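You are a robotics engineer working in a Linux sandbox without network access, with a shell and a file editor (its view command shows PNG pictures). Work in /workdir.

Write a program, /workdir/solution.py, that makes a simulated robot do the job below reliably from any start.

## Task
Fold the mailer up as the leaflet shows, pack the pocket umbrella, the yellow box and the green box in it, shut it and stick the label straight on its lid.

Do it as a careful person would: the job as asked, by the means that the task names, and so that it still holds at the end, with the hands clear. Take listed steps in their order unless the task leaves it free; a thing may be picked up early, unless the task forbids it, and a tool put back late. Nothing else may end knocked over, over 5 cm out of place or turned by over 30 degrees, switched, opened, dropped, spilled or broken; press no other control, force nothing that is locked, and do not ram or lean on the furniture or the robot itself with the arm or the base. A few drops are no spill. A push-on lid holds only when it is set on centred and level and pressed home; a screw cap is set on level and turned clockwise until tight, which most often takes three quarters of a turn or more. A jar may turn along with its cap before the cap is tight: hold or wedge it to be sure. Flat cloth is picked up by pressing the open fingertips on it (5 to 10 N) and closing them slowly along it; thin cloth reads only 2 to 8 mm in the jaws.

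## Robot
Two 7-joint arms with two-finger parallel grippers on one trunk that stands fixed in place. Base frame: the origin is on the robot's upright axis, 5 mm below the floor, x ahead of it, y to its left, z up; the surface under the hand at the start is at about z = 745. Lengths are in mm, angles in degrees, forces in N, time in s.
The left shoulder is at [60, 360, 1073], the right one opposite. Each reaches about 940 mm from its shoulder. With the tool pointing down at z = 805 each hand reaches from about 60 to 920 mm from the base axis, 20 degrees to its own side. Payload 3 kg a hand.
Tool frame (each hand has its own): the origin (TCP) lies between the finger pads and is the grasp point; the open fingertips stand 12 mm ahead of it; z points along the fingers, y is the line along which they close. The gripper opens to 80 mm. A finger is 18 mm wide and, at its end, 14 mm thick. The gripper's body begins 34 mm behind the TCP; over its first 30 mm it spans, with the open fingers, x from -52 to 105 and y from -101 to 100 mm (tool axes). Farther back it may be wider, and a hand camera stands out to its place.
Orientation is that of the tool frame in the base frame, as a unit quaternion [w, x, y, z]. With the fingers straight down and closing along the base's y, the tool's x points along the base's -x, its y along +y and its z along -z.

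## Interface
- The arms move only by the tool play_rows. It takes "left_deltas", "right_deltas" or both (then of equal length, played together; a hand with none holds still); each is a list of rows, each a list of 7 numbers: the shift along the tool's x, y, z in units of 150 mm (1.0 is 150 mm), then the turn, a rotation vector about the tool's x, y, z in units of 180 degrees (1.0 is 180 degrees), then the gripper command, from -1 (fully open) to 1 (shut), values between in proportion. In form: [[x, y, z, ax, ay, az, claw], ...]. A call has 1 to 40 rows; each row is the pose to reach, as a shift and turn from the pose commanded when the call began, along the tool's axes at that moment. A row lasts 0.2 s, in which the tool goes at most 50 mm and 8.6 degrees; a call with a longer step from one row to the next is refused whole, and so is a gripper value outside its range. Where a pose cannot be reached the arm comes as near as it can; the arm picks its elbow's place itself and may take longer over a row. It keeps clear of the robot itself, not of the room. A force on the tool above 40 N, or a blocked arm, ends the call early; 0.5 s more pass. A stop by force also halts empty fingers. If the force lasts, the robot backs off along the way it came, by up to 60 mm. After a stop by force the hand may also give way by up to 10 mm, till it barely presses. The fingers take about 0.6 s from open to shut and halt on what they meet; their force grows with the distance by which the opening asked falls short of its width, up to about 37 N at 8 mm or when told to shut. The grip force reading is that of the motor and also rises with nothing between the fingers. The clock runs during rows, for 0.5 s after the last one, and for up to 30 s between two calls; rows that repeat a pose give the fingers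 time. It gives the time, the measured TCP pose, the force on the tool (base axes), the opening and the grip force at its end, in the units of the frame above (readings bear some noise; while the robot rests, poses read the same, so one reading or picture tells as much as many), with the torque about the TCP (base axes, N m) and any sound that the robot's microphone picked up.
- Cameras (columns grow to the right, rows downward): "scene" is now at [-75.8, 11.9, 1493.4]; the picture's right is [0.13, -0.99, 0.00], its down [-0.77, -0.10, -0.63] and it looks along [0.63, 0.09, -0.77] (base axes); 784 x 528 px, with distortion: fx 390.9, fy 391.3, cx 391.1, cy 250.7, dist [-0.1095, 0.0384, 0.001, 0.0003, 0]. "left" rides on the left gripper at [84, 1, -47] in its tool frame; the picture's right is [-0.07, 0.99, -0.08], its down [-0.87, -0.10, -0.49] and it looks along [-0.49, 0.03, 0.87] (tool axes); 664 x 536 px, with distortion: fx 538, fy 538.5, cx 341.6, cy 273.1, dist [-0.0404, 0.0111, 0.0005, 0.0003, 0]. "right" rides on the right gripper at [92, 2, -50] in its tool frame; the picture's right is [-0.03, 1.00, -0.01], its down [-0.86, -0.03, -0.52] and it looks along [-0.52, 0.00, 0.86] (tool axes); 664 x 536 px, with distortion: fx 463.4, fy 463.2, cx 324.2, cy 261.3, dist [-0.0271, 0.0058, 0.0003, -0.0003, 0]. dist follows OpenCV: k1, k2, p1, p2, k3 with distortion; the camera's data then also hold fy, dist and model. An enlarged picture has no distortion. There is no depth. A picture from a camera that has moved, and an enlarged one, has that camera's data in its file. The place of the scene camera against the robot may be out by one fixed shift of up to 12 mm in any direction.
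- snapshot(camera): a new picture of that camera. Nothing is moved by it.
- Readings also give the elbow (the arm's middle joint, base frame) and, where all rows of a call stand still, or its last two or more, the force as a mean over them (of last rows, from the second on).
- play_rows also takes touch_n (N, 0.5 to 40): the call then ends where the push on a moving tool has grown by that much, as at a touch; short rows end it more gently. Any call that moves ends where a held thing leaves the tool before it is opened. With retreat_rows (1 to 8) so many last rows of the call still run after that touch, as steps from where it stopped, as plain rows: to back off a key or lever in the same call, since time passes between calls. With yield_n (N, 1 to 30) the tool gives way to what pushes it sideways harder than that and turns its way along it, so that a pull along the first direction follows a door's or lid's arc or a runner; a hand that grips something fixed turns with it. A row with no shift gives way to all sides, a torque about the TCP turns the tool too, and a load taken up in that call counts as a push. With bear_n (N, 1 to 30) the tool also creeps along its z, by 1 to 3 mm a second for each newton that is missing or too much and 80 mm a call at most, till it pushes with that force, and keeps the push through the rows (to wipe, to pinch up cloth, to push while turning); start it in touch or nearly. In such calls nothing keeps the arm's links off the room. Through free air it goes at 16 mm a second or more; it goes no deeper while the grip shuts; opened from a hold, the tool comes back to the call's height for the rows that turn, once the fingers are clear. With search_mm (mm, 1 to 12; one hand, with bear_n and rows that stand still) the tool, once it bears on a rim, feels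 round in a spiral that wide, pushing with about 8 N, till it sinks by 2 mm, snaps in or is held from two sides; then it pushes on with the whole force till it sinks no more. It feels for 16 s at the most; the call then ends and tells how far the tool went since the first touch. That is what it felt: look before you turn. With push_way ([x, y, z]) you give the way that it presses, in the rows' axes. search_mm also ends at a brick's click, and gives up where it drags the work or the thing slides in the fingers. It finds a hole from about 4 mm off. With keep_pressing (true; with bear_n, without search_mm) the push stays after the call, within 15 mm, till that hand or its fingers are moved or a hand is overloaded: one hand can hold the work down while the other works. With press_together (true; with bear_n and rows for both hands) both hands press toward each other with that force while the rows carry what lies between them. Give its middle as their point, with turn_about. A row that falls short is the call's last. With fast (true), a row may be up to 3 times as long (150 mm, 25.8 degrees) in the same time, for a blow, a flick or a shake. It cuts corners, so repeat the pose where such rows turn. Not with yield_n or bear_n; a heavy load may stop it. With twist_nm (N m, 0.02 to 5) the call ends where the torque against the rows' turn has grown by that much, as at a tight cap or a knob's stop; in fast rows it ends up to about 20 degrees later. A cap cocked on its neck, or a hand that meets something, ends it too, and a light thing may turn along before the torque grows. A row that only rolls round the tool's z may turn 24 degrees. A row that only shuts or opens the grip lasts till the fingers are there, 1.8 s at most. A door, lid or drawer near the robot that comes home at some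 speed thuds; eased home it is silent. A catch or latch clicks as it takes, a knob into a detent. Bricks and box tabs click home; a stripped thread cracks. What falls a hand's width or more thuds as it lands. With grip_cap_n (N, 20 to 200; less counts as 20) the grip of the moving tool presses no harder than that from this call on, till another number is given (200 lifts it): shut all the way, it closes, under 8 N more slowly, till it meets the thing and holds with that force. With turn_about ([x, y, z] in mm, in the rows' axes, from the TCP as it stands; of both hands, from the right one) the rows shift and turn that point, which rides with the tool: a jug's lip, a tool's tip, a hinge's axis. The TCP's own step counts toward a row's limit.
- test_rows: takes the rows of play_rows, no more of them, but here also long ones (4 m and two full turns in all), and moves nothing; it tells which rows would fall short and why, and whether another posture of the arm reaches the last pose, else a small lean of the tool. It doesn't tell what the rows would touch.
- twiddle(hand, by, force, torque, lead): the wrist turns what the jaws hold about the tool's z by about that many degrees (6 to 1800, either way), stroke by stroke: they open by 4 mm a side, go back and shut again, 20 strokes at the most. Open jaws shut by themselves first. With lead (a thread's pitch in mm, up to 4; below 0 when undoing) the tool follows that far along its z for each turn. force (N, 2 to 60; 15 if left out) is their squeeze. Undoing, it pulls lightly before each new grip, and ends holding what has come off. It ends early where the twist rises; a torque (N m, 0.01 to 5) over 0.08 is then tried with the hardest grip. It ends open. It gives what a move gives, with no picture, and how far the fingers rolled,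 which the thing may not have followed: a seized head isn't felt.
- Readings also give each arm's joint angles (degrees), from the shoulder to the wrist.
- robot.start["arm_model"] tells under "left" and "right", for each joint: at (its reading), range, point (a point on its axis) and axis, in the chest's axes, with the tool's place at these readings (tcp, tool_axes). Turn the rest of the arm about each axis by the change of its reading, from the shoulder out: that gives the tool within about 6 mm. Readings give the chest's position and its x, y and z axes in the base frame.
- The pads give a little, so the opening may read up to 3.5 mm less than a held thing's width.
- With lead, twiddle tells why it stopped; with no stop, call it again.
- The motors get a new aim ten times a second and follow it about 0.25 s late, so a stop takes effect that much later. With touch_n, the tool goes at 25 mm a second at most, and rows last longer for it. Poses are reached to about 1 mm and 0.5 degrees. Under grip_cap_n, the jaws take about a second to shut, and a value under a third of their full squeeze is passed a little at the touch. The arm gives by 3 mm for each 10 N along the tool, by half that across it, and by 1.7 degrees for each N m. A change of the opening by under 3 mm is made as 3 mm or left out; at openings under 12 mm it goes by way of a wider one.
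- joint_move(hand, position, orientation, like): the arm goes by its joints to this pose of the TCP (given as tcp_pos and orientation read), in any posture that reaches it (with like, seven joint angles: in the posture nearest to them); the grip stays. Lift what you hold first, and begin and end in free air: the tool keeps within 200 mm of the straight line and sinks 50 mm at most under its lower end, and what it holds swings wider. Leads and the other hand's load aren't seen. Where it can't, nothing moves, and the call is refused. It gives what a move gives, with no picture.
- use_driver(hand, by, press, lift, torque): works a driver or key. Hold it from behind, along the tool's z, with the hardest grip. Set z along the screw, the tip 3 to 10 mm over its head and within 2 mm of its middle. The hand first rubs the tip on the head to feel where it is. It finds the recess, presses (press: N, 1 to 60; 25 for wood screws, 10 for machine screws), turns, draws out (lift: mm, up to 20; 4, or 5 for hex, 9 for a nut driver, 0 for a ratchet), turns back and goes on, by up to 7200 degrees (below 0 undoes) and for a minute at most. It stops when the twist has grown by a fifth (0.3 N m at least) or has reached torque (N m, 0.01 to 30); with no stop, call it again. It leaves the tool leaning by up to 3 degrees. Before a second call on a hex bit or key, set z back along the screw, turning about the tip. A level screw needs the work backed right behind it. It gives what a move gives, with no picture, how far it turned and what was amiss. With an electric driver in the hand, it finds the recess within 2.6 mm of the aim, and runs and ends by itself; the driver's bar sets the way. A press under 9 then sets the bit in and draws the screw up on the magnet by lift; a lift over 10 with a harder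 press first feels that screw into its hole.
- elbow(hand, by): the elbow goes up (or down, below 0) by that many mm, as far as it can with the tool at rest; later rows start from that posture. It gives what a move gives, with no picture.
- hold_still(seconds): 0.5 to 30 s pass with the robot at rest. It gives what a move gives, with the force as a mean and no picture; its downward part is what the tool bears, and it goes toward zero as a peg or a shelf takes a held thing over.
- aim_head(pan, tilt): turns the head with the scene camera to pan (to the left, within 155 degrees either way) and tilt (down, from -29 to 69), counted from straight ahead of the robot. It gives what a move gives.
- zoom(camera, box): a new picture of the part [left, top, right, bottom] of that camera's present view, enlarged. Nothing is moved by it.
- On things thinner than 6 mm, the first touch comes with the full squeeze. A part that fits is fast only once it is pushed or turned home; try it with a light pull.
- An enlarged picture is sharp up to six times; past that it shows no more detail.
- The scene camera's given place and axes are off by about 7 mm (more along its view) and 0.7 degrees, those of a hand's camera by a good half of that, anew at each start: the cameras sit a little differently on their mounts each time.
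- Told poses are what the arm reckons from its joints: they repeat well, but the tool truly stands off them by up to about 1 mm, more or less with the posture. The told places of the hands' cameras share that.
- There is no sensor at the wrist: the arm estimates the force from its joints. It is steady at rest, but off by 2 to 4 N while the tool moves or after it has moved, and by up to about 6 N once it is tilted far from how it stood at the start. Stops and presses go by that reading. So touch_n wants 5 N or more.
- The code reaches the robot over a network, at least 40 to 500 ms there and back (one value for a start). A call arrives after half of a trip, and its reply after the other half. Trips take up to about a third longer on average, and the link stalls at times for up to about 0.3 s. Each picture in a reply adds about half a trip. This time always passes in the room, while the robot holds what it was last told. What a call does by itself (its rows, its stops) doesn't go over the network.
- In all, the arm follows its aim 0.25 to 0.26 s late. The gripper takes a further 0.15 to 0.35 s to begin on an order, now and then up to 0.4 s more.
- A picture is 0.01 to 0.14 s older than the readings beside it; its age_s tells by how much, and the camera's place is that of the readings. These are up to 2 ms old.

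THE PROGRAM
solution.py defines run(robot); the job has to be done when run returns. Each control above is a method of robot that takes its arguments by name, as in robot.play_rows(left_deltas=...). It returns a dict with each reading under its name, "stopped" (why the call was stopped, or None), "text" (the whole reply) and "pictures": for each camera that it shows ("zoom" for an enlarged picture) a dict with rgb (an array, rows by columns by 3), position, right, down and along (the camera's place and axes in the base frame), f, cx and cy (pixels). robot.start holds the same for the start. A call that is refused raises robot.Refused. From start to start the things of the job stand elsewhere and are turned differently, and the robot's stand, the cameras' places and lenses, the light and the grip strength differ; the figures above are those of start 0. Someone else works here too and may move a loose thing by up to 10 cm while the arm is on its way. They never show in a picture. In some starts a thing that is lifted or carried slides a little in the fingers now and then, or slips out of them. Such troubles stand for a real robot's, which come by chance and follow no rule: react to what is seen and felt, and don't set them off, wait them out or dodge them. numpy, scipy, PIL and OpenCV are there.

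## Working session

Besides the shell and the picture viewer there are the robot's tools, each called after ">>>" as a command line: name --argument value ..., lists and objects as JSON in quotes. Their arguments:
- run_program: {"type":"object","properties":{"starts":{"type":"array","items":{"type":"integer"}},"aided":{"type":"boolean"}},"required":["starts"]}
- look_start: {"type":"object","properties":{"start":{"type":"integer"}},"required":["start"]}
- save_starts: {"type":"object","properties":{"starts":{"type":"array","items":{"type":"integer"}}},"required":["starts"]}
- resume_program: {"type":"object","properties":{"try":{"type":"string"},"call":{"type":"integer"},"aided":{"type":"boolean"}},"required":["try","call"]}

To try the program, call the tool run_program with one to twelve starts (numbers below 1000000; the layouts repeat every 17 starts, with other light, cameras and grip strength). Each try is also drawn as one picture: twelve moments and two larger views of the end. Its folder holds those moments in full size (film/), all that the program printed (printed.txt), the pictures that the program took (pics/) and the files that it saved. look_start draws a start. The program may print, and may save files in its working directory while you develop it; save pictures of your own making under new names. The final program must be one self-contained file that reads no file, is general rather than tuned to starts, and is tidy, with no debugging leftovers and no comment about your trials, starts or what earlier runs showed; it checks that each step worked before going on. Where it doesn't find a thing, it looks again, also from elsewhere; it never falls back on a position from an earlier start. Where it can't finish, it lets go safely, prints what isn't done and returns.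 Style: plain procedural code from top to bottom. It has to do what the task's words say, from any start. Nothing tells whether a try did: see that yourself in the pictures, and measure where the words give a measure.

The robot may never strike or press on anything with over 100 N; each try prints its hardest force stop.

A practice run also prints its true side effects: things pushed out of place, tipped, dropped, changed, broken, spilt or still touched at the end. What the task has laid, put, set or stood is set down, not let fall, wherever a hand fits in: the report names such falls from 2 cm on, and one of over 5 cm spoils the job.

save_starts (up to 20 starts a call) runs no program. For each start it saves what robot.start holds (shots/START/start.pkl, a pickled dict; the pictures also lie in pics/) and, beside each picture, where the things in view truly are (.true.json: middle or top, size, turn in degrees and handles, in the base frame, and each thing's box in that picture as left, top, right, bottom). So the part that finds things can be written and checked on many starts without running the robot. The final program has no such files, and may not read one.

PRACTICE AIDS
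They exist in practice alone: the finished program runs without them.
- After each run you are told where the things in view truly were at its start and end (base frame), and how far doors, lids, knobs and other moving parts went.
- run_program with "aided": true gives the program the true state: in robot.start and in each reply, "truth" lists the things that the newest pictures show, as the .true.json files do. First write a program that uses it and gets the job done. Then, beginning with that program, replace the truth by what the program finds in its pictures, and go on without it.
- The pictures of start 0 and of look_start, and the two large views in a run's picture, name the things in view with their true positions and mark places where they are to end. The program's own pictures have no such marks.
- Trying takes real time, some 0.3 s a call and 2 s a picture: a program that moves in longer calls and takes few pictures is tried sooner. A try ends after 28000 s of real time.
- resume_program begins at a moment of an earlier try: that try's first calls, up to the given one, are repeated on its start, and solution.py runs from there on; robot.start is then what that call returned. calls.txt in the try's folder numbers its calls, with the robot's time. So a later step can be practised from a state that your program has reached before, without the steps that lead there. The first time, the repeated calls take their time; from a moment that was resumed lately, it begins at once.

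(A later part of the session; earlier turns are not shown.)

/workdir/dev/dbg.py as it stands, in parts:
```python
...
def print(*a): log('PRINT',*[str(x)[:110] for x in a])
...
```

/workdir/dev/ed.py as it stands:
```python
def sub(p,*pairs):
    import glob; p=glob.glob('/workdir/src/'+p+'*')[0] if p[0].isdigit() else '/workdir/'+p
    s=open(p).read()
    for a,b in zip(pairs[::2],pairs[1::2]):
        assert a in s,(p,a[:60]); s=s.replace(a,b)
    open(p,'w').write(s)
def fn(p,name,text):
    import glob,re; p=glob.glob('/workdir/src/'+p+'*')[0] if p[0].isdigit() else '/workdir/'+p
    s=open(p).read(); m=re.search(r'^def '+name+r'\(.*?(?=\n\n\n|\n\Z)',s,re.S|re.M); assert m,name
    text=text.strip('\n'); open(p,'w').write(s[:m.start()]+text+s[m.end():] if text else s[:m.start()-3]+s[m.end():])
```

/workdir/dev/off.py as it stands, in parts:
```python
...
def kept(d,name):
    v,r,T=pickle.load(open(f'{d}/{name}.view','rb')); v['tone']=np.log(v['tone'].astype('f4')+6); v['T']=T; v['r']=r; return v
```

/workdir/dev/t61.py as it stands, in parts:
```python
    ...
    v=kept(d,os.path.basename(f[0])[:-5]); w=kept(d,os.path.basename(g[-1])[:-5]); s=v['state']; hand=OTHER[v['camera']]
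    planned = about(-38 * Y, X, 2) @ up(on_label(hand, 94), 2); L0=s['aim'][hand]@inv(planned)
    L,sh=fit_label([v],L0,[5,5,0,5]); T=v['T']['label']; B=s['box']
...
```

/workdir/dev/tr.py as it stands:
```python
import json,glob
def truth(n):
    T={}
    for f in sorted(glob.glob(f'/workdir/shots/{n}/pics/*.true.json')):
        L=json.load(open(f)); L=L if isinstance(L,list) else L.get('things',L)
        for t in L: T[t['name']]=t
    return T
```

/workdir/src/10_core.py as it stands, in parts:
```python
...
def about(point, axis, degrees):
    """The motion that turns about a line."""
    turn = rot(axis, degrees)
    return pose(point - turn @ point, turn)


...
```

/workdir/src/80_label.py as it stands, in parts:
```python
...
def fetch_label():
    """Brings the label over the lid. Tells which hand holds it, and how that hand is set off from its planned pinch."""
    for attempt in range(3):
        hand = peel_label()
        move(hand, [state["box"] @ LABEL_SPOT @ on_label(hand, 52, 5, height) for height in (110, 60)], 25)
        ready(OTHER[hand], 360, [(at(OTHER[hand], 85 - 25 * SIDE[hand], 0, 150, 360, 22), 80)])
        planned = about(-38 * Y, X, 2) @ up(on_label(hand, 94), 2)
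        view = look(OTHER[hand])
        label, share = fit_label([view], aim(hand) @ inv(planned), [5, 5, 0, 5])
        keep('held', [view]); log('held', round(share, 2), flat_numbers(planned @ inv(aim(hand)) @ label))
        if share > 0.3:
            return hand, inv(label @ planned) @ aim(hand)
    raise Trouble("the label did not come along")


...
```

```bash
cd /workdir/dev; cat > /tmp/p.py <<'E'
exec(open('/workdir/dev/ed.py').read())
sub('80','about(-38 * Y, X, 2)','about(-38 * Y, X, 4)','''        if share > 0.3:
            return hand''','''        if share > 0.25:
            return hand''')
E
python3 /tmp/p.py; cat > t63.py <<'E'
exec(open('off.py').read())
for d in sorted(glob.glob('/workdir/runs/139*')+glob.glob('/workdir/runs/143*')):
    f=glob.glob(d+'/*upright0.view')
    if f:
        v=kept(d,os.path.basename(f[0])[:-5]); print(d[-12:],np.round(np.array(v['r']['left_wrist_force'])@v['state']['box'][:3,:3]),'STOP' if 'lock_side' in open(d+'/log.txt').read() else '',end=' | ')
E
python3 t63.py; grep -o "\[[0-9]* fold_all_ears\]" ../runs/143_start227/log.txt; grep -h lock_side ../runs/1[34]*/log.txt | cut -c1-150; ./mk e28
```

```text
139_start213 [-1.  0. 14.]  | 139_start217 [-3.  1. 18.]  | 139_start218 [-1.  1. 18.]  | 139_start219 [-3.  3. 18.] STOP | 139_start220 [-3.  1. 13.]  | 139_start221 [-2.  2. 18.]  | 139_start223 [-4. -0. 17.]  | 143_start222 [-1.  0. 18.]  | 143_start224 [-2.  4. 14.]  | 143_start225 [-2.  5. 17.]  | 143_start226 [-2.  2. 18.]  | 143_start227 [-2.  1. 16.] STOP | 143_start228 [-1.  1. 16.]  | 143_start229 [-0.  5. 18.]  | 143_start230 [-3.  3. 16.] STOP | [143 fold_all_ears]
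 #35 lock_side l e[2.3 0.6] F[ 0 -4 -1] g20.4  
 #36 lock_side l e[2.5 0.4] F[ 0 -4  2] g18.3  
 #37 lock_side l e[4.  1.3] F[ 0 -4  3] g18.9  
 #38 lock_side l e[3.8 0.3] F[-4  0  8] g12.0  
 #39 lock_side l e[3.4 0.6] F[1 1 5] g9.9  
 #40 lock_side l e[10.4  0.4] F[-4  6 23] g9.6  
 #41 lock_side l e[1.5 0.2] F[1 3 2] g9.3  
 #42 lock_side l e[1.2 0.2] F[0 1 0] g14.4  
 #43 lock_side l e[8.6 0.6] F[-4  2 18] g14.4  
 #44 lock_side l e[0.6 0.2] F[0 1 0] g14.4  
 #45 lock_side l e[0.6 0.2] F[0 1 0] g30.3  
 #46 lock_side l e[0.7 0.2] F[ 0  1 -1] g30.3  
 #166 lock_side r e[3.6 1.5] F[ 0 -1  2] g9.6[ 48  29 -15 131  15  21  19] stopped in row 6 (left hand): force at 40 N (the r 
 #178 lock_side r e[2.3 0.6] F[-1  0  0] g20.9[ 47  28 -10 128  18  22  21] stopped in row 1 (left hand): force at 40 N (the r 
 #173 lock_side r e[2.6 1. ] F[-2 -2  0] g20.7[ 55  41 -13 107  21  32  26] stopped in row 1 (left hand): force at 40 N (the r 
```

>>> run_program --starts '[233,248,249,250]' --aided true

```text
start 233: the program ran to its end; ended at 1004 s after 500 calls; force stops 0; side effects: none; picture: runs/146_start233/film.png
truly, at the start (base frame, mm): mailer middle [644.0, -81.0, 750.0], turned 69.0 degrees; pocket umbrella middle [554.0, 376.0, 762.0], turned -14.0 degrees; mailer inside top [640.0, -80.0, 752.0], turned 69.0 degrees; yellow box middle [574.0, 222.0, 760.0], turned 81.0 degrees; green box middle [447.0, -356.0, 760.0], turned -126.0 degrees; label middle [537.0, -423.0, 824.0], turned -80.0 degrees; label feeder middle [574.0, -416.0, 786.0], turned -80.0 degrees; mailer right lid wing middle [514.0, 89.0, 750.0], turned to 0.0 degrees (shut 90.0, open 0.0); mailer left inner wall middle [575.0, -265.0, 750.0], turned to 0.0 degrees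 (shut 90.0, open 0.0); mailer right back ear middle [605.0, 69.0, 750.0], turned to 0.0 degrees (shut 90.0, open 0.0); mailer left wall top middle [586.0, -235.0, 750.0], turned to 0.0 degrees (shut 90.0, open 0.0); mailer left back ear middle [516.0, -169.0, 750.0], turned to 0.0 degrees (shut 90.0, open 0.0); mailer left outer wall middle [598.0, -205.0, 750.0], turned to 0.0 degrees (shut 90.0, open 0.0); mailer lid middle [476.0, -18.0, 750.0], turned to -0.0 degrees (shut 90.0, open 0.0); mailer right wall top middle [702.0, 73.0, 750.0], turned to 0.0 degrees (shut 90.0, open 0.0); mailer right inner wall middle [713.0, 103.0, 750.0], turned to 0.0 degrees (shut 90.0, open 0.0)
truly, at the end (base frame, mm): label middle [523.0, -25.0, 808.0], turned -90.0 degrees; label feeder middle [574.0, -416.0, 786.0], turned -80.0 degrees
truly, parts that move: mailer right lid wing turns from 90 (shut) to 0 (open) degrees: 0 at the start, -0.3 to 120.2 on the way, 88.9 at the end; mailer left inner wall turns from 90 (shut) to 0 (open) degrees: 0 at the start, 0 to 108.8 on the way, 89.6 at the end; mailer right back ear turns from 90 (shut) to 0 (open) degrees: 0 at the start, 0 to 156.3 on the way, 89.5 at the end; mailer left wall top turns from 90 (shut) to 0 (open) degrees: 0 at the start, 0 to 99.4 on the way, 89.7 at the end; mailer left back ear turns from 90 (shut) to 0 (open) degrees: 0 at the start, 0 to 156.8 on the way, 89.5 at the end; mailer left outer wall turns from 90 (shut) to 0 (open) degrees: 0 at the start, -0.1 to 90.5 on the way, 89.5 at the end; mailer lid turns from 90 (shut) to 0 (open) degrees: -0 at the start, -49.9 to 91.5 on the way, 91.5 at the end; mailer right wall top turns from 90 (shut) to 0 (open) degrees: 0 at the start, 0 to 99.3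 on the way, 89 at the end

start 248: the program ran to its end; ended at 859 s after 414 calls; force stops 0; side effects: none; picture: runs/146_start248/film.png
truly, at the start (base frame, mm): mailer middle [406.0, 46.0, 748.0], turned -75.0 degrees; pocket umbrella middle [410.0, 414.0, 760.0], turned -107.0 degrees; mailer inside top [410.0, 47.0, 750.0], turned -75.0 degrees; yellow box middle [516.0, 348.0, 758.0], turned 144.0 degrees; green box middle [302.0, -269.0, 759.0], turned -22.0 degrees; label middle [381.0, -331.0, 822.0], turned -113.0 degrees; mailer right lid wing middle [611.0, -15.0, 748.0], turned to 0.0 degrees (shut 90.0, open 0.0); mailer right back ear middle [526.0, -53.0, 748.0], turned to 0.0 degrees (shut 90.0, open 0.0); mailer right inner wall middle [458.0, -143.0, 748.0], turned to 0.0 degrees (shut 90.0, open 0.0); leaflet middle [836.0, 6.0, 879.0], turned -97.0 degrees; mailer right wall top middle [450.0, -113.0, 748.0], turned to 0.0 degrees (shut 90.0, open 0.0); mailer right outer wall middle [441.0, -81.0, 748.0], turned to 0.0 degrees (shut 90.0, open 0.0); mailer left lid wing middle [550.0, 204.0, 748.0], turned to 0.0 degrees (shut 90.0, open 0.0); label feeder middle [416.0, -346.0, 784.0], turned -113.0 degrees; mailer lid middle [579.0, 94.0, 748.0], turned to -0.0 degrees (shut 90.0, open 0.0); mailer back wall middle [493.0, 71.0, 748.0], turned to -0.0 degrees (shut 90.0, open 0.0)
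truly, at the end (base frame, mm): label middle [519.0, -31.0, 806.0], turned -89.0 degrees; label feeder middle [416.0, -346.0, 784.0], turned -113.0 degrees
truly, parts that move: mailer right lid wing turns from 90 (shut) to 0 (open) degrees: 0 at the start, -0.6 to 120.2 on the way, 88.9 at the end; mailer right back ear turns from 90 (shut) to 0 (open) degrees: 0 at the start, 0 to 155.5 on the way, 89.5 at the end; mailer right inner wall turns from 90 (shut) to 0 (open) degrees: 0 at the start, 0 to 108.1 on the way, 89.2 at the end; mailer right wall top turns from 90 (shut) to 0 (open) degrees: 0 at the start, 0 to 99.1 on the way, 90.1 at the end; mailer right outer wall turns from 90 (shut) to 0 (open) degrees: 0 at the start, 0 to 90.5 on the way, 89.5 at the end; mailer left lid wing turns from 90 (shut) to 0 (open) degrees: 0 at the start, -0.2 to 120.3 on the way, 88.9 at the end; mailer lid turns from 90 (shut) to 0 (open) degrees: -0 at the start, -52.9 to 91.5 on the way, 91.5 at the end; mailer back wall turns from 90 (shut) to 0 (open) degrees: -0 at the start, -0 to 117.1 on the way, 90.7 at the end

start 249: the program ran to its end; ended at 951 s after 433 calls; force stops 0; side effects: none; picture: runs/146_start249/film.png
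truly, at the start (base frame, mm): mailer middle [467.0, 166.0, 743.0], turned -2.0 degrees; pocket umbrella middle [529.0, 591.0, 754.0], turned 119.0 degrees; mailer inside top [467.0, 170.0, 744.0], turned -2.0 degrees; yellow box middle [287.0, 550.0, 753.0], turned -53.0 degrees; green box middle [323.0, -83.0, 753.0], turned -81.0 degrees; label middle [490.0, -182.0, 816.0], turned -85.0 degrees; mailer right front ear middle [591.0, 72.0, 743.0], turned to -0.0 degrees (shut 90.0, open 0.0); mailer left lid wing middle [360.0, 351.0, 743.0], turned to 0.0 degrees (shut 90.0, open 0.0); mailer right wall top middle [632.0, 160.0, 743.0], turned to 0.0 degrees (shut 90.0, open 0.0); leaflet middle [808.0, 207.0, 874.0], turned -85.0 degrees; mailer right inner wall middle [664.0, 159.0, 743.0], turned to 0.0 degrees (shut 90.0, open 0.0); mailer right outer wall middle [600.0, 161.0, 743.0], turned to 0.0 degrees (shut 90.0, open 0.0); mailer tuck flap middle [476.0, 431.0, 743.0], turned to -0.0 degrees (shut 90.0, open 0.0); mailer lid middle [473.0, 345.0, 743.0], turned to -0.0 degrees (shut 90.0, open 0.0); mailer left back ear middle [343.0, 260.0, 743.0], turned to 0.0 degrees (shut 90.0, open 0.0); mailer front wall middle [464.0, 76.0, 743.0], turned to 0.0 degrees (shut 90.0, open 0.0)
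truly, at the end (base frame, mm): label middle [496.0, 130.0, 800.0], turned -92.0 degrees; mailer left wall top middle [502.0, 254.0, 801.0], turned to 90.2 degrees (shut 90.0, open 0.0); mailer left outer wall middle [502.0, 258.0, 772.0], turned to 89.5 degrees (shut 90.0, open 0.0); mailer left inner wall middle [502.0, 251.0, 772.0], turned to 89.0 degrees (shut 90.0, open 0.0); mailer lid middle [500.0, 154.0, 798.0], turned to 91.5 degrees (shut 90.0, open 0.0); mailer front wall middle [438.0, 156.0, 771.0], turned to 89.4 degrees (shut 90.0, open 0.0); label feeder middle [527.0, -179.0, 779.0], turned -85.0 degrees; mailer tuck flap middle [441.0, 156.0, 770.0], turned to 88.0 degrees (shut 90.0, open 0.0)
truly, parts that move: mailer right front ear turns from 90 (shut) to 0 (open) degrees: -0 at the start, -0 to 154.7 on the way, 89.5 at the end; mailer left lid wing turns from 90 (shut) to 0 (open) degrees: 0 at the start, -0.6 to 119.6 on the way, 88.9 at the end; mailer right wall top turns from 90 (shut) to 0 (open) degrees: 0 at the start, 0 to 99.2 on the way, 89.3 at the end; mailer right inner wall turns from 90 (shut) to 0 (open) degrees: 0 at the start, 0 to 105.3 on the way, 90 at the end; mailer right outer wall turns from 90 (shut) to 0 (open) degrees: 0 at the start, 0 to 90.5 on the way, 89.5 at the end; mailer tuck flap turns from 90 (shut) to 0 (open) degrees: -0 at the start, -0.9 to 115.2 on the way, 88 at the end; mailer lid turns from 90 (shut) to 0 (open) degrees: -0 at the start, -51.2 to 91.5 on the way, 91.5 at the end; mailer left back ear turns from 90 (shut) to 0 (open) degrees: 0 at the start, 0 to 158.1 on the way, 89.5 at the end

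start 250: the program ran to its end; ended at 1018 s after 502 calls; force stops 0; side effects: none; picture: runs/146_start250/film.png
truly, at the start (base frame, mm): mailer middle [644.0, -81.0, 750.0], turned 69.0 degrees; pocket umbrella middle [554.0, 376.0, 762.0], turned -14.0 degrees; mailer inside top [640.0, -80.0, 752.0], turned 69.0 degrees; yellow box middle [574.0, 222.0, 760.0], turned 81.0 degrees; green box middle [447.0, -356.0, 760.0], turned -126.0 degrees; label middle [537.0, -423.0, 824.0], turned -80.0 degrees; label feeder middle [574.0, -416.0, 786.0], turned -80.0 degrees; mailer right lid wing middle [514.0, 89.0, 750.0], turned to 0.0 degrees (shut 90.0, open 0.0); mailer right back ear middle [605.0, 69.0, 750.0], turned to 0.0 degrees (shut 90.0, open 0.0); mailer left inner wall middle [575.0, -265.0, 750.0], turned to 0.0 degrees (shut 90.0, open 0.0); mailer right inner wall middle [713.0, 103.0, 750.0], turned to 0.0 degrees (shut 90.0, open 0.0); mailer right wall top middle [702.0, 73.0, 750.0], turned to 0.0 degrees (shut 90.0, open 0.0); mailer left wall top middle [586.0, -235.0, 750.0], turned to 0.0 degrees (shut 90.0, open 0.0); mailer right outer wall middle [690.0, 43.0, 750.0], turned to 0.0 degrees (shut 90.0, open 0.0); mailer left outer wall middle [598.0, -205.0, 750.0], turned to 0.0 degrees (shut 90.0, open 0.0); mailer left front ear middle [683.0, -231.0, 750.0], turned to -0.0 degrees (shut 90.0, open 0.0)
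truly, at the end (base frame, mm): label middle [520.0, -27.0, 808.0], turned -92.0 degrees; label feeder middle [574.0, -416.0, 786.0], turned -80.0 degrees
truly, parts that move: mailer right lid wing turns from 90 (shut) to 0 (open) degrees: 0 at the start, 0 to 120.2 on the way, 88.9 at the end; mailer right back ear turns from 90 (shut) to 0 (open) degrees: 0 at the start, 0 to 154.8 on the way, 89.5 at the end; mailer left inner wall turns from 90 (shut) to 0 (open) degrees: 0 at the start, 0 to 106.8 on the way, 89.7 at the end; mailer right inner wall turns from 90 (shut) to 0 (open) degrees: 0 at the start, 0 to 106.2 on the way, 89.7 at the end; mailer right wall top turns from 90 (shut) to 0 (open) degrees: 0 at the start, 0 to 99.1 on the way, 89.6 at the end; mailer left wall top turns from 90 (shut) to 0 (open) degrees: 0 at the start, 0 to 99.4 on the way, 89.6 at the end; mailer right outer wall turns from 90 (shut) to 0 (open) degrees: 0 at the start, -0.5 to 90.5 on the way, 89.5 at the end; mailer left outer wall turns from 90 (shut) to 0 (open) degrees: 0 at the start, -0.4 to 90.5 on the way, 89.5 at the end
```

```bash
cd /workdir; dev/sm; G="held [0-9]" dev/lg | grep held
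```

```text
146_start233
 #78 park l e[65.   0.5] F[ 0 -1  1] g39.5[ -5  21   0 136   1  22 -20] stopped in row 4 (left hand): the held thing left  
PRINT Trying again: the left arm stopped: stopped in row 4 (left hand): the held thing left the tool; the commanded 
 #293 bring l e[230.9  66.7] F[ 0  0 -1] g41.1[-12  20   3 137  -3  21 -29] stopped in row 5 (left hand): the held thing left  
PRINT Trying again: the left arm stopped: stopped in row 5 (left hand): the held thing left the tool; the commanded 
  items pocket [-1. 28. 16.] y2 t0 yellow [ 48.9 -26.3  14. ] y0 t0 green  [-47.  -28.7  14. ] y0 t0
#498 label on box [24.   0.6 59.  -1. ] 2 [806.0, 810.0] 1.0 err [-2.  -0.4  1.6 -0.5]
[500 press_label] 
146_start248
  items pocket [-3.5 25.9 16. ] y4 t0 yellow [ 50.5 -28.1  14. ] y0 t0 green  [-46.5 -27.8  15. ] y0 t0
#412 label on box [25. -1. 59.  1.] 2 [804.0, 808.0] 1.0 err [ 0.3  0.2  1.5 -1.5]
[414 press_label] 
146_start249
<79 push_blank lj4=173> <83 push_blank lj6=-32> <84 withdraw lj6=-33>  #84 withdraw l e[117.5   0.3] F[0 1 1] g0.0[  22   23  -24  133 -163  -32  101] out of reach ['left hand out of reach, approached
<127 fold_ears lj4=170> insp tipped 39 8
  items pocket [-4.9 24.8 16. ] y4 t0 yellow [ 48.1 -30.3  15. ] y0 t0 green  [-45.1 -25.6  15. ] y-1 t0
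#431 label on box [24.1 -2.2 59.   0. ] 2 [798.0, 802.0] 1.0 err [-1.2  2.3  1.6 -2.1]
[433 press_label] 
146_start250
 #329 bring l e[91.8  1.2] F[-2 -1  0] g47.9[  8  19   1 139  -1  21 -19] stopped in row 10 (left hand): the held thing left 
PRINT Trying again: the left arm stopped: stopped in row 10 (left hand): the held thing left the tool; the commanded
  items pocket [-4.5 27.9 16. ] y6 t0 yellow [ 48.5 -30.2  14. ] y0 t0 green  [-47.5 -26.8  14. ] y-1 t0
#500 label on box [23. -2. 59. -2.] 2 [806.0, 810.0] 1.0 err [-0.7  0.3  1.  -1.3]
[502 press_label] 
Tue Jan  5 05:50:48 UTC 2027
held 0.75 [ 2.6 -1.5  0.   0.2]
held 0.5 [-0.9  1.8  0.  -0.5]
held 0.72 [1.5 2.9 0.  1.5]
held 0.54 [ 3.1  4.6  0.  -0.3]
```

```bash
cd /workdir; dev/final; cp solution.py dev/bak/final147.py; mkdir -p dev/bak/src147; cp src/* dev/bak/src147; diff dev/bak/final145.py solution.py
```

```text
1614c1614
<         planned = about(-38 * Y, X, 2) @ up(on_label(hand, 94), 2)
---
>         planned = about(-38 * Y, X, 4) @ up(on_label(hand, 94), 2)
1617c1617
<         if share > 0.3:
---
>         if share > 0.25:
```

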